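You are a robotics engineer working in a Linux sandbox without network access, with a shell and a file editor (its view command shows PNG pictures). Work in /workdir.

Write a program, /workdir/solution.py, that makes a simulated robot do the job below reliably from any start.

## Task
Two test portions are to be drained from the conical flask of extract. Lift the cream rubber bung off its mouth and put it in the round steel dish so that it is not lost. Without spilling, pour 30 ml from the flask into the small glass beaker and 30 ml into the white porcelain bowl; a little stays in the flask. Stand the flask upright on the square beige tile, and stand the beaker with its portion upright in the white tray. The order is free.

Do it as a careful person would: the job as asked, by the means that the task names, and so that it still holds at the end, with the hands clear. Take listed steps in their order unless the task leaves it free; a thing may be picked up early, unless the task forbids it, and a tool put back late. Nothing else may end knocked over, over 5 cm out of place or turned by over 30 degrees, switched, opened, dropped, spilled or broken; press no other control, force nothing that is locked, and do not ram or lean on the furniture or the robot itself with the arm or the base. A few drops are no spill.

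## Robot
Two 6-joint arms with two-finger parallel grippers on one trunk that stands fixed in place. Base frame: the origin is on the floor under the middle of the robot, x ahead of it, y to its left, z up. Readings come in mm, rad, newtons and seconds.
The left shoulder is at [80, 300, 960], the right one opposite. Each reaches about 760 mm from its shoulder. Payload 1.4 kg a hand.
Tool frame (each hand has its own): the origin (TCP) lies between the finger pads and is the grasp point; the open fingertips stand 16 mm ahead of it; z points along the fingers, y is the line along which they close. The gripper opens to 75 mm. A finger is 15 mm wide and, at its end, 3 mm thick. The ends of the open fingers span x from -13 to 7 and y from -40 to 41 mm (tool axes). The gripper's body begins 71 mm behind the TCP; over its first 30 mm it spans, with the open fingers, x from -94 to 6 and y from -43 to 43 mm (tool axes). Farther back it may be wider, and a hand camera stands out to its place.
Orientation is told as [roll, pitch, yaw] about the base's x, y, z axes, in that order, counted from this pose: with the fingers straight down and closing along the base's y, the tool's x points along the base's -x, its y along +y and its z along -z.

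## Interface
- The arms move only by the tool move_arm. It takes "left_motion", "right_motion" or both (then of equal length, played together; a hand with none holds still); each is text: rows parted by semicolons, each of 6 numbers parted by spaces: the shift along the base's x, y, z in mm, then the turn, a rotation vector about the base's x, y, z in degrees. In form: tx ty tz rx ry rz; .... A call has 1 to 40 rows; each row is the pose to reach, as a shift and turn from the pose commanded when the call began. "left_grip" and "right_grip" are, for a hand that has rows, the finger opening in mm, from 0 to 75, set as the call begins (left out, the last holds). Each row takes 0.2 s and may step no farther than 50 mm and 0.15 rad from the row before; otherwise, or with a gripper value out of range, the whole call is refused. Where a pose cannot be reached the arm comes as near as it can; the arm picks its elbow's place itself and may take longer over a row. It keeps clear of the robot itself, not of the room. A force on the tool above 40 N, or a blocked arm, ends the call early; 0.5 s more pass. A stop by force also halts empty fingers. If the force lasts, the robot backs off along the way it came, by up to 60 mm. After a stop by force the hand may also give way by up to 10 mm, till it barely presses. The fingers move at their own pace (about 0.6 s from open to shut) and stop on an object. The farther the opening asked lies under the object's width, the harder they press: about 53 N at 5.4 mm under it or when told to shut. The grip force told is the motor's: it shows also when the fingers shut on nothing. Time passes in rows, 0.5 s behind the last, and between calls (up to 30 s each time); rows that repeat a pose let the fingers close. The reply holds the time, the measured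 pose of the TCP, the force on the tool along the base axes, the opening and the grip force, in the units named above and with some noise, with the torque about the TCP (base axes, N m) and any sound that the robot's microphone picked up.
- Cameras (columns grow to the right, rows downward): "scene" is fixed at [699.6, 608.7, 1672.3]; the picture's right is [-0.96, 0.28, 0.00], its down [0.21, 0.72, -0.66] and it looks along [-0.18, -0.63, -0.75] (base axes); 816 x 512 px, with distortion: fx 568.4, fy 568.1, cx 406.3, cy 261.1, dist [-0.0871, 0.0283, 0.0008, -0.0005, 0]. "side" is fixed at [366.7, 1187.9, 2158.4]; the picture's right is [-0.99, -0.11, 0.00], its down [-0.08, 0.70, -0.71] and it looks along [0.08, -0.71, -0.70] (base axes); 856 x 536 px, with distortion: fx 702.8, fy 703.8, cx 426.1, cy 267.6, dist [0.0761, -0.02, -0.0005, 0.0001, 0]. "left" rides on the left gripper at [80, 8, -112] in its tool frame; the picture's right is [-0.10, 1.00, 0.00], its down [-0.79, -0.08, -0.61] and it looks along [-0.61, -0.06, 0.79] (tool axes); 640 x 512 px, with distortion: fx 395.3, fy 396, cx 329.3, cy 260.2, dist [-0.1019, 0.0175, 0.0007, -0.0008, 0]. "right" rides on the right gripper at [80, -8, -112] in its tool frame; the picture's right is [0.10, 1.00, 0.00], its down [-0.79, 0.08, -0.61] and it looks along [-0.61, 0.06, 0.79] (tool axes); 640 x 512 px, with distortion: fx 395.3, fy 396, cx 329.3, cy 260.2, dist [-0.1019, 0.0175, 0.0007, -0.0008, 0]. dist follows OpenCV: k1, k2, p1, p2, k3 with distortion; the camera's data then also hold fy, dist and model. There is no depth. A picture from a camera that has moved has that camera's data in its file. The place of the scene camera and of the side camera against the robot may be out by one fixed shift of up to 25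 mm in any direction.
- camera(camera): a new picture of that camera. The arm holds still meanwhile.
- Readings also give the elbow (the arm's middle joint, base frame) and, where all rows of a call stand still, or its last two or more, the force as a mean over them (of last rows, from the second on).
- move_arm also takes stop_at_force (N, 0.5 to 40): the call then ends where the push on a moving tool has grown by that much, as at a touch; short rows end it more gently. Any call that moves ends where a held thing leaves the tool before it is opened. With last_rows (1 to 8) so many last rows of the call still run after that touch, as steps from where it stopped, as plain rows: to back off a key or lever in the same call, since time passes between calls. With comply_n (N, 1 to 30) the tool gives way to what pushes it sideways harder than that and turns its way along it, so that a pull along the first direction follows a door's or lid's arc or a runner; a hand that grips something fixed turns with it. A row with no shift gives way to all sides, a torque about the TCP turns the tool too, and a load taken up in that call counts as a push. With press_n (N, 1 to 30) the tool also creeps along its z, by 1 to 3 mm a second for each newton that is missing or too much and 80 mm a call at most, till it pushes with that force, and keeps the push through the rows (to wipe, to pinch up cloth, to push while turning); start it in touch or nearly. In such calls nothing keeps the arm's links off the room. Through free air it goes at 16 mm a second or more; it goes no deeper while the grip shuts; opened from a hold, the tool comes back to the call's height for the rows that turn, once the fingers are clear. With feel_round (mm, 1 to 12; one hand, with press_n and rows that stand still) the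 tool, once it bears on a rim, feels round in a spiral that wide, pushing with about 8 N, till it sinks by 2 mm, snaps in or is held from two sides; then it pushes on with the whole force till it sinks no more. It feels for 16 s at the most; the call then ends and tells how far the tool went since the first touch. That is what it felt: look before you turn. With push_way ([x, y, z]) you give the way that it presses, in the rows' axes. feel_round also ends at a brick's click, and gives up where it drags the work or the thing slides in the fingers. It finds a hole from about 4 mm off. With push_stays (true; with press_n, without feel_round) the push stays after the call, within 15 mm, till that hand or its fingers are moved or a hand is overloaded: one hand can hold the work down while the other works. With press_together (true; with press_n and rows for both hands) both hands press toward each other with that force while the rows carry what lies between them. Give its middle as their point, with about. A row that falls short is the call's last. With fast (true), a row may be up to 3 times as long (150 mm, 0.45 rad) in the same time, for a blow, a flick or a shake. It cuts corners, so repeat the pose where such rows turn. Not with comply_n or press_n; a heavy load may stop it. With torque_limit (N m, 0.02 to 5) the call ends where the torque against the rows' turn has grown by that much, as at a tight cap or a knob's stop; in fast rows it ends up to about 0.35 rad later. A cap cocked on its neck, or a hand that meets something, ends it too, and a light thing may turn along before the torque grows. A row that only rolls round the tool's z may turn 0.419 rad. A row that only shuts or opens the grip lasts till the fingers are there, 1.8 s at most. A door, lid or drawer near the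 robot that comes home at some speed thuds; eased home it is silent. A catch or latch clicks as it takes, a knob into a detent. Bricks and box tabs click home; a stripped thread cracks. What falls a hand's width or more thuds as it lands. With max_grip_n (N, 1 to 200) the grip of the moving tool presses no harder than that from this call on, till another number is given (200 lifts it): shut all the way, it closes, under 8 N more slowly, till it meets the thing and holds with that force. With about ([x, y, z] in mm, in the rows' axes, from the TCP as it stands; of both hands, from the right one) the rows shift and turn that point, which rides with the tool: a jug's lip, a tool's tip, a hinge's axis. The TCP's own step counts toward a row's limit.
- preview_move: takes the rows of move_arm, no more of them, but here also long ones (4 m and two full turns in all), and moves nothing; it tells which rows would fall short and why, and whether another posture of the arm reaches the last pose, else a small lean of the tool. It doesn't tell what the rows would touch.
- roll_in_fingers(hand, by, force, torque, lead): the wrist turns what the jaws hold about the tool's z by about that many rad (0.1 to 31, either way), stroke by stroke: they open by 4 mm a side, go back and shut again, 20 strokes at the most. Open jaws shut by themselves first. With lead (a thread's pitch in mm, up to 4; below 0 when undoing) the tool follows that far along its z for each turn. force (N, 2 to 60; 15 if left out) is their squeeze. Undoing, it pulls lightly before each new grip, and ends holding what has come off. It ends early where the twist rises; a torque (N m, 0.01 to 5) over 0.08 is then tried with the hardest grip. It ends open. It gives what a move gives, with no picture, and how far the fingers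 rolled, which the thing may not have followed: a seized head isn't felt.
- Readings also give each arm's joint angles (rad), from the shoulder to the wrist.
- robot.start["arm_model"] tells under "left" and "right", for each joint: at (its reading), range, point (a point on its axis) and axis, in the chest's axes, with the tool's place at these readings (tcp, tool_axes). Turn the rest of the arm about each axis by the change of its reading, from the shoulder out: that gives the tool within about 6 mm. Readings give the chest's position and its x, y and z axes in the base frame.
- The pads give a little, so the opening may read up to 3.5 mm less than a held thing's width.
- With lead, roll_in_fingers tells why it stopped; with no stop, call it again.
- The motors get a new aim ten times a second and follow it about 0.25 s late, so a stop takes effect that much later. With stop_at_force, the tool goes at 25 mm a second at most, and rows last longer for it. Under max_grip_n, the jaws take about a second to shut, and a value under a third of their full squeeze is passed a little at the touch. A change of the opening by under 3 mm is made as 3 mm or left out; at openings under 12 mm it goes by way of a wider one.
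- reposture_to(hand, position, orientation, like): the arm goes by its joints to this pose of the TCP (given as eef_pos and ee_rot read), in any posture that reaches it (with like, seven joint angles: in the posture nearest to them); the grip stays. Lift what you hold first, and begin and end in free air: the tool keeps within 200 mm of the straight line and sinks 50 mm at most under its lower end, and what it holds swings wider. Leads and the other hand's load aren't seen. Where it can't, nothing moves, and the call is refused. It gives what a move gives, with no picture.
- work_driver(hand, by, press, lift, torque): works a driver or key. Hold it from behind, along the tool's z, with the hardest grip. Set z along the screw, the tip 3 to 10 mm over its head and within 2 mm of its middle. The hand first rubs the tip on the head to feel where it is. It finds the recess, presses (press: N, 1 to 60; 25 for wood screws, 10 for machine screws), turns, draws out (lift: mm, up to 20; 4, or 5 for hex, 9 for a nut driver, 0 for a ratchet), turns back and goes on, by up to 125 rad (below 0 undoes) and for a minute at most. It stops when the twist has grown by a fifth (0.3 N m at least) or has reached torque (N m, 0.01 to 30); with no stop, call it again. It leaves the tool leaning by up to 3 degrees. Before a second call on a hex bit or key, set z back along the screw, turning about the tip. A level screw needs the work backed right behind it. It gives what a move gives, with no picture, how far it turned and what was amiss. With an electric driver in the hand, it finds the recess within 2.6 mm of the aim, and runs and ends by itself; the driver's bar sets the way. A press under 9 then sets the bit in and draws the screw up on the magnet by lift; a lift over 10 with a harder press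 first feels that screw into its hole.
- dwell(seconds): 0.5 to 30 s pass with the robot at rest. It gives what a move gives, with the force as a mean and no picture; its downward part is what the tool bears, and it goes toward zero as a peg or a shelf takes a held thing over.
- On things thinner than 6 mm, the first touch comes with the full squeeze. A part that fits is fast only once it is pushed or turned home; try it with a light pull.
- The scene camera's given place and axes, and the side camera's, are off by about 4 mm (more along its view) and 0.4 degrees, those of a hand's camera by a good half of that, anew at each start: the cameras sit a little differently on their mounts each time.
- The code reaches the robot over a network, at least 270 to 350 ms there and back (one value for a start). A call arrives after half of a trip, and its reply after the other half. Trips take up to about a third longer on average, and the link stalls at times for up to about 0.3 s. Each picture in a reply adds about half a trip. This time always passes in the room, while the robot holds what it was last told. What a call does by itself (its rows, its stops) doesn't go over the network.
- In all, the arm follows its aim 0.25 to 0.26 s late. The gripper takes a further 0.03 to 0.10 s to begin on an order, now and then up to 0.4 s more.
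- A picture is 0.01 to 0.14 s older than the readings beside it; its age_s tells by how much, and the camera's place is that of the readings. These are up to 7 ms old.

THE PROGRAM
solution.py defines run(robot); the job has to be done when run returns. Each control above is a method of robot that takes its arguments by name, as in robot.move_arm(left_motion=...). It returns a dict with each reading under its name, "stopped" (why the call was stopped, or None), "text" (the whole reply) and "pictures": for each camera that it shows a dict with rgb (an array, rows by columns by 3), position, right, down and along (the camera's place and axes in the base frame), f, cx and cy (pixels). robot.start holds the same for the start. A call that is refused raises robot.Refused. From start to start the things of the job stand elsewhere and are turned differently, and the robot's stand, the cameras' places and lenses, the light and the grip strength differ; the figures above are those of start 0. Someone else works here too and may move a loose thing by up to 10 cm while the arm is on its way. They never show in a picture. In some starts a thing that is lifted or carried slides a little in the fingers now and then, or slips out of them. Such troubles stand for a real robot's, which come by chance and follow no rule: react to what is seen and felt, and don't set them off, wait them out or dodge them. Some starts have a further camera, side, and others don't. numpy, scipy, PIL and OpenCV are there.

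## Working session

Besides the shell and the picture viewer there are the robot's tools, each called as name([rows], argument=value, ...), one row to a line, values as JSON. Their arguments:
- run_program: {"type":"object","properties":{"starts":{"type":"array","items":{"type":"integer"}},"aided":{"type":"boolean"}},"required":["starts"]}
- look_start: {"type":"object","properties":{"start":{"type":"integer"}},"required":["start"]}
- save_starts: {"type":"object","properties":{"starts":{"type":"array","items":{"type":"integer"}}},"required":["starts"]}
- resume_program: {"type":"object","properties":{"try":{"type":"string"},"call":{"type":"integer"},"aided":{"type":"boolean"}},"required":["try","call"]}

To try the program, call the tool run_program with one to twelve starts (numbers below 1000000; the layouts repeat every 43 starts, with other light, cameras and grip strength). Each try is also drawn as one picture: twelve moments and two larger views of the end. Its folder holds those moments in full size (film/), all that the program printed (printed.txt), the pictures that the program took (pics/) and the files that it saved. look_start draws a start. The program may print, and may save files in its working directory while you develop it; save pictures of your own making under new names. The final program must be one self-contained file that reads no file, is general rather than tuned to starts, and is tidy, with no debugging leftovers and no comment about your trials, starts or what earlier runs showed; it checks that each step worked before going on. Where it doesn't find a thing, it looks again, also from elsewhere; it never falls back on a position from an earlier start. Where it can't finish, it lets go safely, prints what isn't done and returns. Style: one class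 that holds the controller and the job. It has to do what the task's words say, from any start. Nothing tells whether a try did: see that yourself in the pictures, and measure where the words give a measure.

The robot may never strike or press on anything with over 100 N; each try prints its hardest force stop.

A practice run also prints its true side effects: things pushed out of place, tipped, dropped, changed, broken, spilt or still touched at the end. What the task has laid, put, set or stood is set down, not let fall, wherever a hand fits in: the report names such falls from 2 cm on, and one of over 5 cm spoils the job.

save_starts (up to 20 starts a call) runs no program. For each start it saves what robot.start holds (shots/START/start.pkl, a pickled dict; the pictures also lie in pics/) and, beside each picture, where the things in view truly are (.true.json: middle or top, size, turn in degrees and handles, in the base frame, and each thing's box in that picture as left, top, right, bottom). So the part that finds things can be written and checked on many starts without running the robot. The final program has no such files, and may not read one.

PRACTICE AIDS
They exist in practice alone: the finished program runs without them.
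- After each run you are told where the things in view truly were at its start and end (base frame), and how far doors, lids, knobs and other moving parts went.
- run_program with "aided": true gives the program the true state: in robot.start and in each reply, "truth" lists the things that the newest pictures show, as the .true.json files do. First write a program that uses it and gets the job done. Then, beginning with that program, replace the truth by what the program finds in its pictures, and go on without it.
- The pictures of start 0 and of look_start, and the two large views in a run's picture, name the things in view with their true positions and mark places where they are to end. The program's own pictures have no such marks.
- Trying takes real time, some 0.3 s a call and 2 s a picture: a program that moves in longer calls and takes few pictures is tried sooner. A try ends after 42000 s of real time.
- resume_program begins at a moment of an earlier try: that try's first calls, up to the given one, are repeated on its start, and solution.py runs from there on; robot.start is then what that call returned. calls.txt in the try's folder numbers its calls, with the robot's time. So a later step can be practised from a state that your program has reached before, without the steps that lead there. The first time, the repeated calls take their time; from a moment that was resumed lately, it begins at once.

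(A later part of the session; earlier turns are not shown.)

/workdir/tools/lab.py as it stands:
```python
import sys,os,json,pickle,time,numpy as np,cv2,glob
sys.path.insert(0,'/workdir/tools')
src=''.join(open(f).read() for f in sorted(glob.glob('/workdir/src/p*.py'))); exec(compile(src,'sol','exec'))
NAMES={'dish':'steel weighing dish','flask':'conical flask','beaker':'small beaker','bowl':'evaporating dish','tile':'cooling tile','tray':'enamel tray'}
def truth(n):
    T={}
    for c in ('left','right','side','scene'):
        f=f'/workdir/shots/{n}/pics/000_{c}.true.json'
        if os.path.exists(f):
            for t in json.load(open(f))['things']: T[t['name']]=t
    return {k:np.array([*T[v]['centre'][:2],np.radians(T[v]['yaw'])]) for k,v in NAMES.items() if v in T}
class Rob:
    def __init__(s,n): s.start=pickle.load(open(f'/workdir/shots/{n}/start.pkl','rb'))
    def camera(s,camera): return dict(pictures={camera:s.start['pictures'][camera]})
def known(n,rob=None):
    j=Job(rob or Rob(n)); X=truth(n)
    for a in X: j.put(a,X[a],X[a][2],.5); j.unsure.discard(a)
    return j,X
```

```bash
cd /workdir; cat src/p3_move.py src/p4_job.py
```

```text
    # ------------------------------------------------------------ moving

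    def solve(self, hand, goal, seed=None):
        """True joint angles that put the tool at goal with room left for the joints' lag, or None."""
        arm = self.arms[hand]
        angles, reached = solve_arm(arm, goal @ np.linalg.inv(self.offset(hand)),
                                    self.angles(hand) if seed is None else seed)
        read = angles - self.state[self.slot[hand + " joints"]]
        told = read + self.sag(hand, angles, arm.weight)
        inside = all(((value > arm.limits[:, 0]) & (value < arm.limits[:, 1])).all() for value in (read, told))
        return angles if reached and inside else None

    def solve_all(self, hand, goals, seed=None):
        """The joint path through a row of poses, or None."""
        path = []
        for goal in goals:
            seed = self.solve(hand, goal, seed)
            if seed is None:
                return None
            path.append(seed)
        return path

    def sag(self, hand, angles, weight):
        """How far the joints give under the weight (N) of what the hand holds."""
        arm = self.arms[hand]
        if not weight or not arm.held:
            return np.zeros(6)
        tool, points, axes = chain(arm, angles)
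        centre = apply(tool @ self.in_hand(arm.held), UP * 0.33 * BULK[arm.held][-1][1])
        return (np.cross(centre - points, UP * weight) * axes).sum(1) / STIFFNESS

    def swept(self, hand, path, carried=None):
        """Balls that cover the arm and its load, (name, grip), along a joint path."""
        name = self.arms[hand].held
        name, grip = carried or (name, name and self.in_hand(name))
        balls = []
        for angles in path:
            tool, points, _ = chain(self.arms[hand], angles)
            tool = tool @ self.offset(hand)
            balls += [moved_balls(tool, hand_balls(held_width(name, grip) if name else 75)), link_balls(points)]
            if name:
                balls.append(moved_balls(tool @ grip, thing_balls(name)))
        return np.vstack(balls)

    def room(self, hand, path, ignore=(), carried=None):
        """The least distance from the arm and its load to anything else, along a joint path."""
        name = carried[0] if carried else self.arms[hand].held
        balls = self.swept(hand, path, carried)
        distances = [np.inf if "bench" in ignore else (balls[:, 2] - balls[:, 3]).min() - self.bench()]
        for other in self.anchor:
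            if other != name and other not in ignore and not self.holder(other):
                topped = other == "flask" and self.capped
                distances.append(ball_distance(other, self.where(other), balls, topped * BUNG_HEIGHT))
        if "arm" not in ignore:
            other = HANDS[hand == "left"]
            distances.append(apart(balls, self.swept(other, [self.angles(other)])) - ARM_GAP)
        return min(distances)

    def send(self, hand, aims, **options):
        """Have an arm's motors follow a row of joint angles, as the readings count them."""
        arm = self.arms[hand]
        for first in range(0, len(aims), 40):
            origin, part = chain(arm, arm.aim)[0], aims[first:first + 40]
            rows = [gap(chain(arm, aim)[0], origin) / [1, 1, 1, DEG, DEG, DEG] for aim in part]
            before = self.readings(hand)
            self.reply = self.robot.move_arm(
                **{hand + "_motion": ";".join(" ".join(f"{value:.3f}" for value in row) for row in rows)}, **options)
            self.loosen(hand + " joints", 0.3 * DEG * np.sqrt(np.linalg.norm(self.readings(hand) - before)))
            self.loosen(hand, np.array([1, 1, 1, 0, 0, 0]) * np.sqrt(np.linalg.norm(self.readings(hand) - before)))
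            arm.aim = part[-1]
            short = self.reply["stopped"] or any("out of reach" in key for key in self.reply)
            if short:
                arm.aim = self.readings(hand) + self.sag(hand, self.angles(hand), arm.weight)
            if arm.held and (self.opening(hand) < 15 or "left the tool" in str(self.reply["stopped"])):
                name = arm.held
                self.release(hand, None)
                self.unsure.add(name)
                raise InterruptedError(f"the {name} slipped out of the fingers")
            if short:
                return False
        return True

    def release(self, hand, support):
        """Take in that a hand's thing now stands on a support, right under where it was held."""
        arm = self.arms[hand]
        self.support[arm.held] = support
        self.put(arm.held, self.where(arm.held)[:3, 3], 0, 3)
        arm.held, arm.weight = None, 0.0

    def follow(self, hand, path, weight=None, rest=2, **options):
        """Go through true joint angles, row by row, aiming ahead for the load and the friction.

        With weight, the load that the arm is to bear changes to that on the way.
        """
        arm, last = self.arms[hand], self.angles(hand)
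        error = last - self.readings(hand)
        excess = arm.aim - self.readings(hand) - self.sag(hand, last, arm.weight)
        play = np.clip(excess, -FRICTION, FRICTION)
        bias = excess - play
        weights = np.linspace(arm.weight, arm.weight if weight is None else weight, len(path) + 1)[1:]
        aims = []
        for angles, load in zip(path, weights):
            play = np.clip(play + 3 * (angles - last), -FRICTION, FRICTION)
            bias = bias * np.exp(-np.abs(angles - last).max() / 0.5)
            aim = angles - error + self.sag(hand, angles, load) + play + bias
            aims.append(np.clip(aim, *(arm.limits + [-0.025, 0.025]).T))
            last = angles
        arm.weight = weights[-1]
        return self.send(hand, aims + aims[-1:] * rest, **options)

    def run_path(self, hand, path, speed=None, **options):
        """Follow a joint path at a pace that suits what the hand holds."""
        speed = speed or (14 if self.arms[hand].held else 26)
        return self.follow(hand, paced(self.arms[hand], [self.angles(hand)] + list(path), speed), **options)

    def straight(self, hand, goal, speed=8, **options):
        """Go the short way to a pose nearby."""
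        path = self.solve_all(hand, swing(self.arms[hand].points[0], self.tool(hand), goal))
        return path is not None and self.run_path(hand, path, speed, **options)

    def settle(self, hand, goal, within=1.5):
        """Correct the tool's pose until it is within so many mm of goal; gives what is left."""
        for attempt in range(4):
            error = gap(goal, self.tool(hand))
            left = max(np.linalg.norm(error[:3]), 150 * np.linalg.norm(error[3:]))
            angles = self.solve(hand, goal)
            if left < within or attempt == 3 or angles is None:
                return left
            self.follow(hand, np.linspace(self.angles(hand), angles, 3)[1:])

    def route(self, hand, goal, margin=15, ignore=()):
        """A joint path to goal that keeps clear of everything, or None."""
        base, start = self.arms[hand].points[0], self.tool(hand)
        end = self.solve(hand, goal)
        if end is None:
            return None
        margin = min(margin, self.room(hand, [self.angles(hand)], ignore) - 2, max(self.room(hand, [end], ignore) - 2, 3))

        def drawn_back(frame, height, pull):
            out = (frame[:3, 3] - base) * [1, 1, 0]
            pull = np.clip(np.linalg.norm(out) - 330, 0, pull)
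            return shifted(frame, UP * max(self.bench() + height - frame[2, 3], 0) - pull * out / np.linalg.norm(out))

        for height in (0, 140, 190, 240, 290, 340):
            for pull in (0, 60, 130, 220):
                stops = [start, drawn_back(start, height, pull), drawn_back(goal, height, pull), goal]
                path = self.solve_all(hand, [frame for a, b in zip(stops, stops[1:]) for frame in swing(base, a, b)])
                if path is not None and self.room(hand, path, ignore) >= margin:
                    return path
        return None

    def travel(self, hand, goal, **options):
        """Go to a pose by a clear way."""
        path = self.route(hand, goal, **options)
        return path is not None and self.run_path(hand, path)

    def grip(self, hand, opening, force=200):
        """Move the fingers while the arm keeps still; gives the opening that they stop at."""
        self.send(hand, [self.arms[hand].aim] * (6 if opening == 0 else 3), **{hand + "_grip": opening}, max_grip_n=force)
        return self.opening(hand)

    def heading(self, hand, point):
        """The direction from an arm's first joint to a point."""
        return np.arctan2(*(np.asarray(point)[1::-1] - self.arms[hand].points[0][1::-1]))

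    def rest_pose(self, hand):
        """Drawn back from the bench, with the hand's camera on the things."""
        side = 1 if hand == "left" else -1
        return pose([330, 285 * side, self.bench() + 235], pointing(-20 * DEG * side, 52 * DEG))

    def withdraw(self, hand):
        return self.travel(hand, self.rest_pose(hand))

    def vantage(self, hand, point, distance, elevation, turn=0.0):
        """The pose from which a hand's camera has a point in the clear part of its picture."""
        heading = self.heading(hand, point) + turn
        axes = pointing(heading, elevation + 19 * DEG)
        return pose(point - distance * pointing(heading, elevation)[:, 2] - axes @ self.arms[hand].mount[:3, 3], axes)

    def survey(self):
        """Draw the arms back and find all the things, looking from further places if need be."""
        for hand in HANDS:
            self.withdraw(hand)
        views = [self.take_view(camera) for camera in self.fixed + list(HANDS)]
        for view in views[-2:]:
            self.check_mount(view)
        self.discover(views)
        for turn, dip in ((15, 62), (-25, 62), (0, 42), (-35, 45)):
            if not self.unsure:
                break
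            for hand, side in zip(HANDS, (1, -1)):
                frame = self.rest_pose(hand)
                self.travel(hand, pose(frame[:3, 3], pointing((turn - 20) * DEG * side, dip * DEG)))
            self.discover([self.take_view(camera) for camera in self.fixed + list(HANDS)])
        if self.unsure:
            raise RuntimeError("could not find the " + " and the ".join(sorted(self.unsure)))

    # ------------------------------------------------------------ picking and placing

    def spot(self, name):
        """The middle of a thing's foot."""
        if name == "bung" and self.capped:
            return self.spot("flask") + UP * FLASK_HEIGHT
        return self.where(name)[:3, 3]

    def seed(self, hand, point):
        """Joint angles from which to solve for a pose near a point."""
        return np.array([self.heading(hand, point), 0.9, 1.6, -0.3, np.pi / 2, 0.0])

    def clear_path(self, hand, goals, margin, ignore=(), carried=None):
        """Whether an arm reaches a row of poses and keeps a margin to all else, the other arm aside."""
        path = self.solve_all(hand, goals, self.seed(hand, goals[0][:3, 3]))
        return path is not None and self.room(hand, path, ("arm", *ignore), carried) >= margin

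    def inspect(self, hand, name):
        """Look at a thing from close by, if the hand can get there."""
        top = self.spot(name) + UP * BULK[name][-1][1]
        point = top - UP * 0.6 * (top[2] - self.bench())
        for distance, elevation in ((280, 38), (330, 30), (330, 48), (400, 30), (480, 25)):
            if self.travel(hand, self.vantage(hand, point, distance, elevation * DEG), margin=30):
                break
        return self.look(hand)

    def locate(self, hand, name):
        """Look for a thing that has left the hand, on whatever it may have come to stand; whether it is found."""
        places = {None: WORK_AREA}
        for support in ("dish", "flask", "tile") if name == "bung" else ("tile", "tray"):
            reach = 9 if support == "flask" else 1.7 * BULK[support][0][0]
            places[support] = [(centre - reach, centre + reach) for centre in self.spot(support)[:2]]
        self.unsure.add(name)
        views = self.inspect(hand, name)
        for least in (0.5, 0.36):
            expected, scores = self.support[name], {}
            for support, area in places.items():
                self.support[name] = support
                scores[support] = self.search(views, name, area)[0] + 0.1 * (support == expected)
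            self.support[name] = max(scores, key=scores.get)
            if self.find(views, name, places[self.support[name]], least):
                for view in views:
                    self.fuse(view, [name])
                return True
            self.support[name] = expected
            self.withdraw(hand)
            views = self.look(*HANDS)
        return False

    @staticmethod
    def grip_of(hold):
        """The pose that a thing has in the tool's frame when it is taken with this hold."""
        height, short, dip = hold
        return np.linalg.inv(backed(pose(UP * height, pointing(0, dip * DEG)), short))

    @staticmethod
    def standoff(goal):
        return shifted(backed(goal, 62), UP * 12)

    @staticmethod
    def lifted(goal):
        return shifted(backed(goal, 8), UP * 40)

    def grasp_pose(self, name, heading, hold):
        return pose(self.spot(name), UP * heading) @ np.linalg.inv(self.grip_of(hold))

    def plan_grasp(self, hand, name, suits=None, ignore=(), least=7):
        """A way (heading, hold) for a hand to take a thing, or None; suits tells which grips will do."""
        on_flask = name == "bung" and (self.capped or self.support[name] == "flask")
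        ignore = [name, *ignore] + ["flask"] * on_flask
        verdicts = {}
        for margin in sorted({14, 7, least}, reverse=True):
            for turn in (0, -15, 15, -30, 30, -45, 45, -60, 60) if margin >= 7 else (0, -5, 5, -10, 10, -20, 20, -30, 30):
                for hold in GRASPS[name].holds:
                    heading = self.heading(hand, self.spot(name)) + turn * DEG
                    goal = self.grasp_pose(name, heading, hold)
                    stops = [backed(goal, min(7 - margin, 0)), backed(goal, 30), self.standoff(goal), self.lifted(goal)]
                    if verdicts.get(hold, True) and self.clear_path(hand, stops, margin, ignore):
                        verdicts[hold] = suits is None or suits(self.grip_of(hold))
                        if verdicts[hold]:
                            return heading, hold
        return None

    def reach_for(self, hand, name, suits):
        """Bring the open fingers round a thing, following it if it is moved meanwhile."""
        for _ in range(4):
            self.inspect(hand, name)
            way = self.plan_grasp(hand, name, suits, least=2)
            if way is None:
                return False
            planned = self.spot(name)
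            if not self.travel(hand, self.standoff(self.grasp_pose(name, *way))):
                continue
            for distance in (20, 0, None):
                self.look(hand)
                if np.linalg.norm(self.spot(name) - planned) > 12:
                    break
                goal = self.grasp_pose(name, *way)
                if distance is None:
                    if self.settle(hand, goal) < 5:
                        return True
                elif not self.straight(hand, backed(goal, distance)):
                    break
            self.straight(hand, self.standoff(self.tool(hand)))
        return False

    def pick(self, hand, name, suits=None):
        """Take a thing and lift it a little; suits tells which grips will do for what follows."""
        arm, grasp = self.arms[hand], GRASPS[name]
        if self.opening(hand) < 70:
            self.grip(hand, 75)
        if not self.reach_for(hand, name, suits):
            return False
        width = self.grip(hand, 0, grasp.force)
        tool, spot = self.tool(hand), self.spot(name)
        grip = np.linalg.inv(tool) @ pose(spot, UP * np.arctan2(tool[1, 2], tool[0, 2]))
        grip[1, 3] -= apply(grip, UP * np.linalg.inv(grip)[2, 3])[1]
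        if abs(width - held_width(name, grip)) > 9:
            self.let_go(hand)
            raise InterruptedError(f"the fingers missed the {name}")
        arm.held, arm.grip, arm.origin = name, grip, (self.support[name], tool @ grip)
        self.capped = self.capped and name != "bung"
        self.restart(name, grip, [1.5, 0.4, 1.5, 1e-3, 0.02, 0.01])
        self.follow(hand, [self.angles(hand)] * 4, weight=0.8 * grasp.weight, rest=0)
        self.straight(hand, self.lifted(tool), speed=6, weight=grasp.weight)
        self.look(hand)
        self.check_hold(hand)
        return True

    def check_hold(self, hand):
        """Break off the step if the held thing no longer sits in the fingers as it was taken."""
        arm = self.arms[hand]
        if slippage(arm.grip, self.in_hand(arm.held)) > 1:
            raise InterruptedError(f"the {arm.held} slid in the fingers")

    def let_go(self, hand):
        """Open the fingers and draw them away from what they held."""
        self.grip(hand, 75)
        self.straight(hand, self.standoff(self.tool(hand)))

    def plan_stand(self, hand, name, grip, spots, ignore=()):
        """A pose on one of the spots in which a thing with this grip can be stood, or None."""
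        for margin in (14, 7):
            for spot in spots:
                for turn in (0, -15, 15, -30, 30, -45, 45):
                    frame = pose(spot, UP * (self.heading(hand, spot) + turn * DEG))
                    goal = frame @ np.linalg.inv(grip)
                    empty = [backed(goal, -4), self.standoff(goal)]
                    if (self.clear_path(hand, empty, margin, [name, *ignore], (None, None))
                            and self.clear_path(hand, [self.lifted(goal)], margin, ignore, (name, grip))):
                        return frame
        return None

    def spots_on(self, support, name):
        """Places for a thing well inside the tile or the tray, the middle first."""
        frame = self.where(support)
        slack = np.array(HALF_SIDES[support]) - BULK[name][0][0] - (14 if support == "tile" else 28)
        grid = [np.array([a, b]) * slack for a in (0, -0.5, 0.5, -1, 1) for b in (0, -0.5, 0.5, -1, 1)]
        return [apply(frame, np.r_[offset, FLOORS[support]]) for offset in sorted(grid, key=np.linalg.norm)]

    def lower(self, hand, support, frame):
        """Ease the held thing down into a pose on a support, and let go of it there."""
        name = self.arms[hand].held
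        base = (lambda: self.where(support)) if support else (lambda: pose(UP * self.bench()))
        local = np.linalg.inv(base()) @ frame

        def goal(height):
            return shifted(base() @ local, UP * height) @ np.linalg.inv(self.in_hand(name))

        self.straight(hand, goal(9), speed=6)
        self.look(hand)
        self.settle(hand, goal(5), within=2)
        self.straight(hand, goal(-3), speed=1.5, weight=0.0)
        if self.spot(name)[2] - frame[2, 3] > 12:
            return False
        self.release(hand, support)
        self.let_go(hand)
        return True

    def stand(self, hand, support, spots=None):
        """Stand the held thing upright on the tile or the tray, or else on one of some spots of the bench."""
        name = self.arms[hand].held
        for _ in range(4):
            frame = self.plan_stand(hand, name, self.in_hand(name), self.spots_on(support, name) if spots is None else spots)
            if frame is None:
                return False
            before = self.where(support) if support else np.eye(4)
            if self.travel(hand, self.lifted(frame @ np.linalg.inv(self.in_hand(name)))):
                self.look(*HANDS)
                moved = self.where(support) @ np.linalg.inv(before) @ frame if support else frame
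                if np.linalg.norm(gap(moved, frame)[:3]) < 12 and self.lower(hand, support, moved):
                    return True
        return False

    def set_down(self, hand):
        """Put whatever a hand holds back where it was taken from, or else where it belongs."""
        arm = self.arms[hand]
        if arm.held == "bung":
            return self.stow_bung(hand)
        support, frame = arm.origin
        if np.linalg.norm(self.spot(arm.held) - frame[:3, 3]) < 60 and self.lower(hand, support, frame):
            return True
        return (self.stand(hand, support, [frame[:3, 3]]) or self.stand(hand, GOALS[arm.held])
                or self.stand(hand, None, self.free_spots(arm.held, self.look(*HANDS))))

    def stow_bung(self, hand):
        """Set the held bung down in the dish."""
        def goal(axes, height):
            balls = moved_balls(pose(turn=axes) @ self.in_hand("bung"), thing_balls("bung"))
            ahead = 4 * rotation(UP * np.arctan2(axes[1, 2], axes[0, 2]))[:, 0]
            return pose(self.spot("dish") + ahead + UP * (height - (balls[:, 2] - balls[:, 3]).min()), axes)

        for _ in range(4):
            self.inspect(hand, "dish")
            planned = self.spot("dish")
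            ways = [pointing(self.heading(hand, planned) + turn * DEG, dip * DEG)
                    for turn in (0, -20, 20, -40, 40) for dip in (46, 54, 62, 72)]
            axes = next((axes for axes in ways if self.clear_path(
                hand, [goal(axes, 12), goal(axes, 60)], 9, ["dish"], (None, None))), None)
            if axes is None or not self.travel(hand, goal(axes, 65)):
                continue
            self.look(hand)
            if np.linalg.norm(self.spot("dish") - planned) > 12:
                continue
            self.straight(hand, goal(axes, 26))
            self.look(hand)
            self.settle(hand, goal(axes, 16))
            self.straight(hand, goal(axes, 5), speed=2, weight=0.0)
            above = shifted(self.tool(hand), UP * 65)
            self.release(hand, "dish")
            self.grip(hand, 48)
            self.straight(hand, above)
            self.grip(hand, 75)
            return True
        return False

    @staticmethod
    def attempt(step):
        """Do a step as far as it goes; a thing that slips ends it."""
        try:
            step()
        except InterruptedError as trouble:
            print(f"{trouble}; taking it anew")

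    def carry(self, hand, name, deliver, suits=None):
        """Try to pick a thing up and deliver it. Either way the hand ends empty and the thing is seen to stand."""
        arm = self.arms[hand]
        self.attempt(lambda: self.pick(hand, name, suits) and deliver())
        if arm.held:
            self.attempt(lambda: self.set_down(hand))
        if arm.held:
            raise RuntimeError(f"found no way to set the {name} down")
        if self.opening(hand) < 70:
            self.let_go(hand)
        if name in self.anchor and (name in self.unsure or self.presence(self.inspect(hand, name), name)[0] < 0.25):
            if not self.locate(hand, name):
                raise RuntimeError(f"the {name} is not to be seen standing anywhere")
```

```bash
cd /workdir; cat src/p5_pour.py src/p6_work.py; cat tools/dev.py tools/dog.py
```

```text
    # ------------------------------------------------------------ pouring

    def pour_pose(self, plan, tilt, grip=None):
        """The tool's pose that has the flask's lip over a vessel at a tilt."""
        grip = self.in_hand("flask") if grip is None else grip
        axes = rotation(UP * plan.heading) @ rotation([0, tilt, 0]) @ rotation(-UP * plan.side)
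        height = BULK[plan.vessel][-1][1] + plan.height + max(0, 183 * np.cos(tilt) - 14)
        lip = self.spot(plan.vessel) + UP * height - SETBACK[plan.vessel] * rotation(UP * plan.heading)[:, 0]
        foot = lip - axes @ [LIP_RADIUS * np.cos(plan.side), LIP_RADIUS * np.sin(plan.side), FLASK_HEIGHT]
        return pose(foot, axes) @ np.linalg.inv(grip)

    def pour_poses(self, plan, grip=None):
        """Poses along the whole of a pour."""
        last = LAST_TILT if plan.vessel == "beaker" else LAST_TILT - 4 * DEG
        return [self.pour_pose(plan, tilt, grip) for tilt in np.r_[np.array([0, 18, 36, 52, 68, 80, 90]) * DEG, last]]

    def pour_plans(self, vessel, grip, margin=6, ignore=()):
        """The ways to tip the flask over a vessel that the right arm can follow to the end, the best first."""
        for height in (22, 29, 38):
            for side in POUR_SIDES:
                for turn in (0, 20, -20, 40, -40, 60):
                    heading = self.heading("right", self.spot(vessel)) + (side + turn) * DEG
                    plan = SimpleNamespace(vessel=vessel, heading=heading, side=side * DEG, height=height)
                    if self.clear_path("right", self.pour_poses(plan, grip), margin, ignore, ("flask", grip)):
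                        yield plan

    def lookouts(self, plan, grip):
        """Poses from which the left hand's camera can read the level during a pour, as (flaw, pose), best first."""
        goals = self.pour_poses(plan, grip)
        path = self.solve_all("right", goals, self.seed("right", goals[0][:3, 3]))
        busy, blocking = (self.swept("right", part, ("flask", grip)) for part in (path, path[-2:]))
        target = self.spot(plan.vessel) + UP * 17
        if plan.vessel == "bowl":
            blocking = np.vstack([blocking, moved_balls(self.where("beaker"), thing_balls("beaker"))])
        wall = ring(24 if plan.vessel == "beaker" else 33, 0, 0, 36)
        choices = []
        for distance in (260, 300, 350, 420):
            for rank, elevation in enumerate(WATCH_ANGLES[plan.vessel]):
                for turn in range(-75, 46, 15):
                    goal = self.vantage("left", target, distance, elevation * DEG, turn * DEG)
                    eye = (goal @ self.arms["left"].mount)[:3, 3]
                    side = facing(wall, eye - target)
                    read = wall[side > 0.7 if plan.vessel == "beaker" else side < 0.2, :3] + target
                    choices.append((distance / 1000 + 0.05 * rank - in_sight(eye, read, blocking).mean() + 0.74, goal))
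        for flaw, goal in sorted(choices, key=lambda choice: choice[0]):
            angles = self.solve("left", goal, self.seed("left", goal[:3, 3])) if flaw < 0.7 else None
            if angles is not None and self.room("left", [angles], ["arm", "flask"]) > 25:
                balls = self.swept("left", [angles])
                if apart(balls, busy) > ARM_GAP + 8 and not ((balls[:, 0] > 610) & (balls[:, 1] > 260)).any():
                    yield flaw, goal

    def plan_pour(self, vessel, grip, margin=6, ignore=()):
        """Ways to pour into a vessel with a good view of its level, the best first."""
        ranked = []
        for rank, plan in zip(range(12), self.pour_plans(vessel, grip, margin, ignore)):
            flaw = next(self.lookouts(plan, grip), [None])[0]
            if flaw is not None:
                ranked.append((flaw + 0.01 * rank + 0.01 * (plan.height - 22) + 0.3 * (plan.side < 0), plan))
                if len(ranked) > 2 and min(flaw for flaw, _ in ranked) < 0.25:
                    break
        return [plan for _, plan in sorted(ranked, key=lambda entry: entry[0])]

    def take_position(self, vessel):
        """Hold the flask upright over a vessel, with the left hand's camera on it; gives the plan, or None."""
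        tried = 0
        for _ in range(5):
            self.withdraw("left")
            planned, grip = self.spot(vessel), self.in_hand("flask")
            plans = self.plan_pour(vessel, grip)
            if not plans:
                return None
            plan = plans[tried % len(plans)]
            lookouts = [goal for _, (_, goal) in zip(range(8), self.lookouts(plan, grip))]
            arrived = self.travel("right", self.pour_pose(plan, 0))
            self.look(*HANDS)
            self.check_hold("right")
            if arrived and np.linalg.norm(self.spot(vessel) - planned) < 12:
                arrived = any(self.travel("left", goal) for goal in lookouts)
                self.look(*HANDS)
            if np.linalg.norm(self.spot(vessel) - planned) < 12:
                if arrived and self.solve_all("right", self.pour_poses(plan)) is not None:
                    return plan
                tried += 1
        return None

    def tilt(self):
        return np.arccos(np.clip(self.where("flask")[2, 2], -1, 1))

    def tip(self, plan, tilt, speed):
        """Tip the flask about its lip."""
        tilts = np.linspace(self.tilt(), tilt, int(abs(tilt - self.tilt()) / (4 * DEG)) + 2)[1:]
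        path = self.solve_all("right", [self.pour_pose(plan, value) for value in tilts])
        return path is not None and self.run_path("right", path, speed)

    def tip_on(self, plan, tilt, step):
        """Tip the flask a little further. The motors' aims move on as they are, so no joint turns back."""
        path = self.solve_all("right", [self.pour_pose(plan, tilt), self.pour_pose(plan, tilt + step)])
        aim = self.arms["right"].aim
        return path is not None and self.send("right", [aim + share * (path[1] - path[0]) for share in (0.25, 0.5, 0.75, 1)])

    def gauge(self, vessel, wait):
        """What a vessel holds (ml) after some seconds, as the left hand's camera reads it."""
        self.reply = self.robot.dwell(seconds=wait)
        amounts = []
        for _ in range(3):
            view = self.take_view("left")
            frame = self.relative(view, vessel)
            edges = contour(vessel, np.linalg.inv(frame)[:3, 3], False, True)
            amounts.append(volume(vessel, liquid_level(view, vessel, fitted(view, edges, frame))))
        return np.median(amounts)

    def dose(self, plan, allowance):
        """Tip on, step by step, until the gauge and the allowance make a portion; gives the last reading."""
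        vessel, planned = plan.vessel, self.spot(plan.vessel)
        for tilt, speed in ((self.brink - 22 * DEG, 18), (self.brink - 9 * DEG, 10)):
            arrived = self.tip(plan, tilt, speed)
            self.look(*HANDS)
            self.check_hold("right")
            if not arrived or np.linalg.norm(self.spot(vessel) - planned) > 12:
                return None
        missing = PORTION - self.portions[vessel]
        limit = min(self.brink + missing / YIELD + 4 * DEG, LAST_TILT)
        tilt = min(self.brink + 0.4 * missing / YIELD - 0.4 * DEG, limit)
        if not self.tip(plan, tilt, 10):
            return None
        for _ in range(12):
            reading = self.gauge(vessel, 1.2)
            self.portions[vessel] = reading + allowance
            self.brink = tilt
            step = min(np.clip(0.8 * (PORTION - reading - allowance) / YIELD, 0.3 * DEG, 2.5 * DEG), limit - tilt)
            if reading + allowance > PORTION - 1.2 or step < 0.1 * DEG or not self.tip_on(plan, tilt, step):
                break
            tilt += step
        return reading

    def pour(self, vessel):
        """Pour a portion into a vessel, check it at rest and top it up; whether that is done."""
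        arm, allowance, plan = self.arms["right"], ASTIR[vessel], None
        for _ in range(4):
            plan = plan or self.take_position(vessel)
            if plan is None:
                break
            before = self.portions[vessel]
            try:
                reading = self.dose(plan, allowance)
            finally:
                if arm.held:
                    arm.weight -= 0.01 * (self.portions[vessel] - before)
                    self.tip(plan, max(self.tilt() - 25 * DEG, 0), 18)
                    self.tip(plan, 0, 22)
            self.look(*HANDS)
            if reading is None:
                plan = None
                continue
            self.portions[vessel] = self.gauge(vessel, 3)
            allowance = np.clip(self.portions[vessel] - reading, -4, 6)
            if self.portions[vessel] > PORTION - 2.5 or self.brink > LAST_TILT - 0.2 * DEG:
                self.due.remove(vessel)
                break
        self.withdraw("left")
        return vessel not in self.due

    def drain(self):
        """Pour what is due from the held flask, then stand it on the tile."""
        return all(self.pour(vessel) for vessel in list(self.due)) and self.stand("right", "tile")

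    # ------------------------------------------------------------ making room

    def pours_with(self, grip):
        """Whether the right hand, holding the flask so, can do the pours that are due and reach the tile."""
        return (all(any(next(self.lookouts(plan, grip), None) for _, plan in zip(range(6), self.pour_plans(vessel, grip, 8)))
                    for vessel in reversed(self.due))
                and self.plan_stand("right", "flask", grip, self.spots_on("tile", "flask")) is not None)

    def flask_at_hand(self, suits=None, ignore=()):
        """Whether the right hand can take the bung, if that is still on, and then the flask."""
        return ((not self.capped or self.plan_grasp("right", "bung", None, ignore) is not None)
                and self.plan_grasp("right", "flask", suits, ignore) is not None)

    def fits_tray(self, grip):
        return self.plan_stand("left", "beaker", grip, self.spots_on("tray", "beaker")) is not None

    def workable(self):
        return (self.flask_at_hand(self.pours_with)
                and self.plan_grasp("left", "beaker", self.fits_tray, ["flask"]) is not None)

    def bare(self, views, spot, radius):
        """Whether some picture shows nothing but the dark bench round a spot."""
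        disc = np.vstack([ring(share * radius, 0, 0, 48)[:, :3] for share in np.linspace(0.1, 1, 16)]) + spot
        for view in views:
            pixels = project(view, apply(np.linalg.inv(self.eye(view)), disc))
            if sample(view.clear, pixels).mean() > 0.97 and sample(view.brightness, pixels).max() < -0.7:
                return True
        return False

    def free_spots(self, name, views):
        """Bare places on the bench for a thing, the nearest first."""
        (near, _), (right, left) = WORK_AREA
        spots = np.array([[x, y, self.bench()] for x in range(near + 100, 780, 25)
                          for y in range(right + 200, left - 200, 25)])
        radius = BULK[name][0][0]
        for other in set(STANDING) - {name}:
            spots = spots[footprint_distance(other, self.where(other), spots) > radius + 25]
        distances = np.linalg.norm(spots - self.spot(name), axis=1)
        return [spots[k] for k in np.argsort(distances) if distances[k] > 35 and self.bare(views, spots[k], radius + 10)]

    def holds_if(self, name, spot, test):
        """The outcome of a test, were a thing standing at spot."""
        anchor = self.anchor[name]
        self.anchor[name] = shifted(anchor, spot - self.spot(name))
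        outcome = test()
        self.anchor[name] = anchor
        return outcome

    def shift_thing(self, name, test):
        """Move a thing to the nearest bare place where the test holds, with either hand."""
        hands = ([hand for hand in HANDS if self.plan_grasp(hand, name)]
                 or [hand for hand in HANDS if self.plan_grasp(hand, name, least=3)])
        for spot in self.free_spots(name, self.look(*HANDS)) if hands else ():
            if not all(self.holds_if(name, spot + shift, test) for shift in ([0, 0, 0], [8, 8, 0], [-8, -8, 0])):
                continue
            for hand in sorted(hands, key=lambda hand: np.linalg.norm(self.spot(name) - self.arms[hand].points[0])):
                def suits(grip):
                    return self.plan_stand(hand, name, grip, [spot]) is not None

                if self.plan_grasp(hand, name, suits, least=3):
                    self.carry(hand, name, lambda: self.stand(hand, None, [spot]), suits)
                    self.withdraw(hand)
                    return True
        return False

    def arrange(self):
        """Move the flask into the right hand's reach and the beaker out of its way, as far as needed."""
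        def flask_free():
            return any(self.plan_grasp(hand, "flask") for hand in HANDS)

        for _ in range(4):
            if self.workable():
                return
            self.withdraw("right")
            if self.flask_at_hand(None, ["beaker"]) and self.shift_thing("beaker", self.workable):
                continue
            if not flask_free() and self.shift_thing("beaker", flask_free):
                continue
            if not (self.shift_thing("flask", self.workable) or self.shift_thing("flask", self.flask_at_hand)):
                return

    # ------------------------------------------------------------ the job

    def undone(self):
        """What is still to do, in words."""
        return ([f"the {name} is not in its place on the {support}" for name, support in GOALS.items()
                 if self.support[name] != support or self.holder(name) or name in self.unsure]
                + [f"the {vessel} holds {amount:.0f} ml" for vessel, amount in self.portions.items()
                   if abs(amount - PORTION) > 4])

    def unstop(self):
        for _ in range(4):
            if self.capped:
                self.arrange()
            self.carry("right", "bung", lambda: self.stow_bung("right"))
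            if self.support["bung"] == "dish":
                del self.anchor["bung"]
                return

    def share_out(self):
        for _ in range(4):
            if self.capped or self.support["bung"] == "flask":
                return
            if self.due:
                self.arrange()
            self.carry("right", "flask", self.drain, self.pours_with)
            if self.support["flask"] == "tile" and not self.due:
                return

    def serve(self):
        self.withdraw("right")
        for _ in range(4):
            self.carry("left", "beaker", lambda: self.stand("left", "tray"), self.fits_tray)
            if self.support["beaker"] == "tray":
                return

    def work(self):
        """Do the job, step by step; a step that can't be done is told and left."""
        for step in (self.survey, self.unstop, self.share_out, self.serve):
            try:
                step()
            except (RuntimeError, self.robot.Refused) as trouble:
                print(f"given up: {trouble}")
                if self.unsure - {"bung"} or any(arm.held for arm in self.arms.values()):
                    break
        for hand in HANDS:
            self.withdraw(hand)
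        print("; ".join(self.undone()) or "done")


# ======================= development harness
import json,pickle,time,copy,traceback,os
NAMES={'dish':'steel weighing dish','flask':'conical flask','beaker':'small beaker','bowl':'evaporating dish','tile':'cooling tile','tray':'enamel tray','bung':'rubber bung'}
class Rec:
    def __init__(s,robot):
        s.r=robot; s.start=robot.start; s.Refused=getattr(robot,'Refused',Exception); s.calls=[]; s.npic=0; s.truth={}; s.t=0; s.note(s.start)
    def note(s,r):
        for t in r.get('truth') or []: s.truth[t['name']]=t
        s.t=r.get('t',s.t)
    def __getattr__(s,name):
        f=getattr(s.r,name)
        def g(**k):
            if len(s.calls)>1500: raise SystemExit('too many calls')
            r=f(**k); s.note(r); s.npic+=name=='camera'
            s.calls.append((name,k,{a:({c:{x:y for x,y in p.items() if x!='rgb'} for c,p in b.items()} if a=='pictures' else b) for a,b in r.items()},time.time())); return r
        return g
def layout(robot):
    T={t['name']:t for t in robot.start.get('truth') or []}
    for n in range(40):
        for t in json.load(open(f'/workdir/shots/{n}/pics/000_scene.true.json'))['things']:
            if t['name']=='conical flask' and 'conical flask' in T and np.linalg.norm(np.subtract(t['centre'],T[t['name']]['centre']))<2: return n
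class Dev(Job):
    def __init__(s,robot):
        Job.__init__(s,robot); s.snaps=[]; s.logf=open('log.txt','w'); s.t0=time.time(); s.depth=0; s.tag=''
    def log(s,*a):
        print('%4d %6.1f #%d p%d'%(time.time()-s.t0,s.robot.t,len(s.robot.calls),s.robot.npic),' '*s.depth,*a,file=s.logf,flush=True)
    def take_view(s,camera):
        v=Job.take_view(s,camera)
        s.snaps.append(dict(k=s.robot.npic,call=len(s.robot.calls),camera=camera,tag=s.tag,t=s.robot.t,truth=copy.deepcopy(s.robot.truth),
            job=copy.deepcopy({k:x for k,x in s.__dict__.items() if k not in('robot','snaps','logf','reply','random')}),reply={k:x for k,x in s.reply.items() if k!='pictures'}))
        return v
    def errors(s):
        out=''
        for n in s.anchor:
            t=s.robot.truth.get(NAMES[n])
            if t:
                F=s.where(n); c=apply(F,UP*BULK[n][-1][1]/2); out+=' %s%s'%(n[:2]+n[-1],(c-t['centre']).round().astype(int).tolist())
                if s.holder(n): out+=' tilt %.1f/%s'%(np.degrees(np.arccos(F[2,2])),t.get('tilt'))
        return out.replace(', ',',')
    def look(s,*h):
        V=Job.look(s,*h); held=[(x,a) for x,a in s.arms.items() if a.held]
        s.log('look',''.join(x[0] for x in h),s.errors(),'|',' '.join('%s %.2f'%(n[:2]+n[-1],s.presence(V,n)[0]) for n in s.anchor),*['slip %.1f'%slippage(a.grip,s.in_hand(a.held)) for x,a in held]); return V
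    def gauge(s,v,wait):
        global volume
        old=volume; got=[]
        def spy(a,b): got.append(old(a,b)); return got[-1]
        volume=spy; s.tag='gauge %s %.1f'%(v,s.tilt()/DEG); k=len(s.snaps)
        try: r=super().gauge(v,wait)
        finally: volume=old; s.tag=''
        s.log('GAUGE',v,'tilt %.1f/%s'%(s.tilt()/DEG if s.holder('flask') else 0,s.robot.truth.get(NAMES['flask'],{}).get('tilt')),np.round(got,1).tolist(),'snap',k); return r
    def attempt(s,step):
        def g():
            try: step()
            except InterruptedError as e: s.log('TROUBLE',e); raise
        Job.attempt(g)
    def send(s,hand,aims,**o):
        r=Job.send(s,hand,aims,**o)
        if not r: s.log('SHORT',s.reply['stopped'],[k for k in s.reply if 'reach' in k])
        return r
    def save(s): pickle.dump(dict(snaps=s.snaps,calls=s.robot.calls),open('rec.pkl','wb'))
def traced(cls,names):
    for nm in names:
        def mk(nm,f):
            def g(s,*a,**k):
                s.depth+=1
                try: r=f(s,*a,**k)
                finally: s.depth-=1
                x=''
                if a and isinstance(a[0],str) and a[0] in HANDS:
                    T=s.tool(a[0]); x='%s dip %.0f w %.1f'%(T[:3,3].round().astype(int).tolist(),-np.degrees(np.arcsin(T[2,2])),s.opening(a[0]))
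                    if len(a)>1 and np.shape(a[1])==(4,4): e=gap(a[1],T); x+=' err %s %.1f'%(e[:3].round(1).tolist(),np.degrees(np.linalg.norm(e[3:])))
                if nm=='take_position' and r: x=str(r)[9:].replace('np.float64','')
                s.log(nm,*[y for y in a if isinstance(y,str)],'->',round(float(r),1) if isinstance(r,(float,np.floating)) else r if isinstance(r,(bool,np.bool_,type(None))) else '.',x); return r
            return g
        if hasattr(cls,nm): setattr(cls,nm,mk(nm,getattr(cls,nm)))
traced(Dev,['travel','straight','settle','reach_for','grip','pick','stand','lower','set_down','locate','stow_bung','tip','arrange','shift_thing','survey','pour','take_position','carry'])
def main(robot):
    job=(WRAP(Dev) if 'WRAP' in globals() else Dev)(Rec(robot))
    try: script(job)
    except Exception: job.log(traceback.format_exc()); print(traceback.format_exc()[-600:])
    finally: job.log('end'); job.save()
def run(robot):
    import signal,threading,os,sys
    def boom(*a): raise RuntimeError('watchdog')
    try: signal.signal(signal.SIGALRM,boom); signal.alarm(LIMIT)
    except Exception as e: print('no alarm',e)
    t=threading.Timer(LIMIT+60,lambda:os._exit(1)); t.daemon=True; t.start()
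    try: main(robot)
    finally: t.cancel()
```

```bash
cd /workdir; ls runs | tail -30; ls runs/010_start15; cat runs/010_start15/printed.txt | tail -20; cat tools/mockrun.py; cat tools/lg.sh; cat tools/mock.py
```

```text
004_start0
005_start0
006_start0
007_start0
008_start15
008_start25
008_start27
008_start3
008_start31
008_start35
009_start15
009_start25
009_start27
009_start3
009_start31
009_start35
010_start0
010_start15
010_start18
010_start20
010_start24
010_start34
011_start0
011_start1
011_start15
011_start18
011_start20
011_start27
011_start29
011_start3
calls.txt
film
film.png
log.txt
pics
printed.txt
rec.pkl
solution.py
from mock import *
import mock
for n in map(int,sys.argv[1:]):
    g={}; exec(compile(open('/workdir/solution.py').read(),'solution.py','exec'),g); mock.ASTIR=g['ASTIR']; g['WRAP']=lambda c:blind(c,n); os.makedirs('/tmp/mock',exist_ok=True); os.chdir('/tmp/mock')
    r=Mock(n); t=time.time(); g['main'](r); print('MOCK',n,'sim %d pics %d calls %d real %d'%(r.t,r.n,r.calls,time.time()-t))
sed 's/try\[[^ ]* tie\[[^ ]* //; s/dih\[[^ ]* //' /workdir/runs/$1/log.txt | cut -c1-${2:-175}
from lab import *
import lab
class Mock:
    def __init__(s,n):
        s.start=pickle.load(open(f'/workdir/shots/{n}/start.pkl','rb')); s.start['truth']=[]
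        for c in ('scene','left','right','side'): s.start['truth']+=json.load(open(f'/workdir/shots/{n}/pics/000_{c}.true.json'))['things']
        s.A={h:make_arm(s.start,h) for h in HANDS}; s.q={h:a.zero.copy() for h,a in s.A.items()}; s.t=0; s.n=0; s.p={h:a.zero.copy() for h,a in s.A.items()}; s.w={h:75. for h in HANDS}; s.job=None; s.calls=0; s.Refused=KeyboardInterrupt
    def rep(s):
        r={k:v for k,v in s.start.items() if k not in('pictures','arm_model')}; r['t']=round(s.t,1); r['stopped']=None
        for h,a in s.A.items():
            q=s.p[h]-(s.job.sag(h,s.p[h],s.job.arms[h].weight) if s.job else 0)
            r[h+'_joint angles']=np.insert(q,2,0).round(3); r[h+'_grip_width']=s.w[h]; r[h+'_eef_pos']=chain(a,q)[0][:3,3]
        return r
    def move_arm(s,**k):
        s.calls+=1; assert s.calls<1500
        for h,a in s.A.items():
            if h+'_motion' in k:
                T=chain(a,s.q[h])[0]; rows=np.array([[float(v) for v in r.split()] for r in k[h+'_motion'].split(';')]); assert len(rows)<=40
                last=T
                for r in rows:
                    G=pose(T[:3,3]+r[:3],rotation(r[3:]*DEG)@T[:3,:3]); g=gap(G,last); last=G
                    assert np.linalg.norm(g[:3])<50 and np.linalg.norm(g[3:])<.15,g
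                    s.q[h],ok=solve_arm(a,G,s.q[h]); s.t+=.2; s.p[h]=np.clip(s.p[h],s.q[h]-.9*FRICTION,s.q[h]+.9*FRICTION)
                    if not ok: print('mock: short row',h,round(s.t),s.q[h].round(2))
            if h+'_grip' in k:
                s.w[h]=k[h+'_grip']
                if s.w[h]==0:
                    z=s.job.tool(h)[2,3]-BENCH; s.w[h]=31.5 if z>140 else 52 if np.linalg.norm((s.job.tool(h)[:3,3]-s.job.spot('beaker'))[:2])<20 else np.interp(z,[26,102],[74,37.5])
        s.t+=.9; return s.rep()
    def dwell(s,seconds): s.t+=seconds+.4; return s.rep()
    def camera(s,camera): s.n+=1; s.t+=.5; return dict(stopped=None,pictures={camera:s.start['pictures'][camera]},truth=s.start['truth'])
def blind(cls,n):
    X=truth(n)
    class B(cls):
        def __init__(s,r):
            cls.__init__(s,r); m=getattr(r,"r",r); m.job=s; s._m=None
        def look(s,*h): getattr(s.robot,"r",s.robot).n+=len(h)+2; return []
        def presence(s,*a): return .8,2
        def gauge(s,v,w):
            s.out=max(getattr(s,'out',0),(s.tilt()/DEG-89.5)*5); s.got=getattr(s,'got',{}); s.got[v]=s.out-sum(x for k,x in s.got.items() if k!=v); return s.got[v]-(ASTIR[v] if s.tilt()>1 else 0)
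        def bare(s,*a): return True
        def survey(s):
            for h in HANDS: assert s.travel(h,s.rest_pose(h))
            for a in X: s.put(a,X[a],X[a][2],.5); s.unsure.discard(a)
    return B
```

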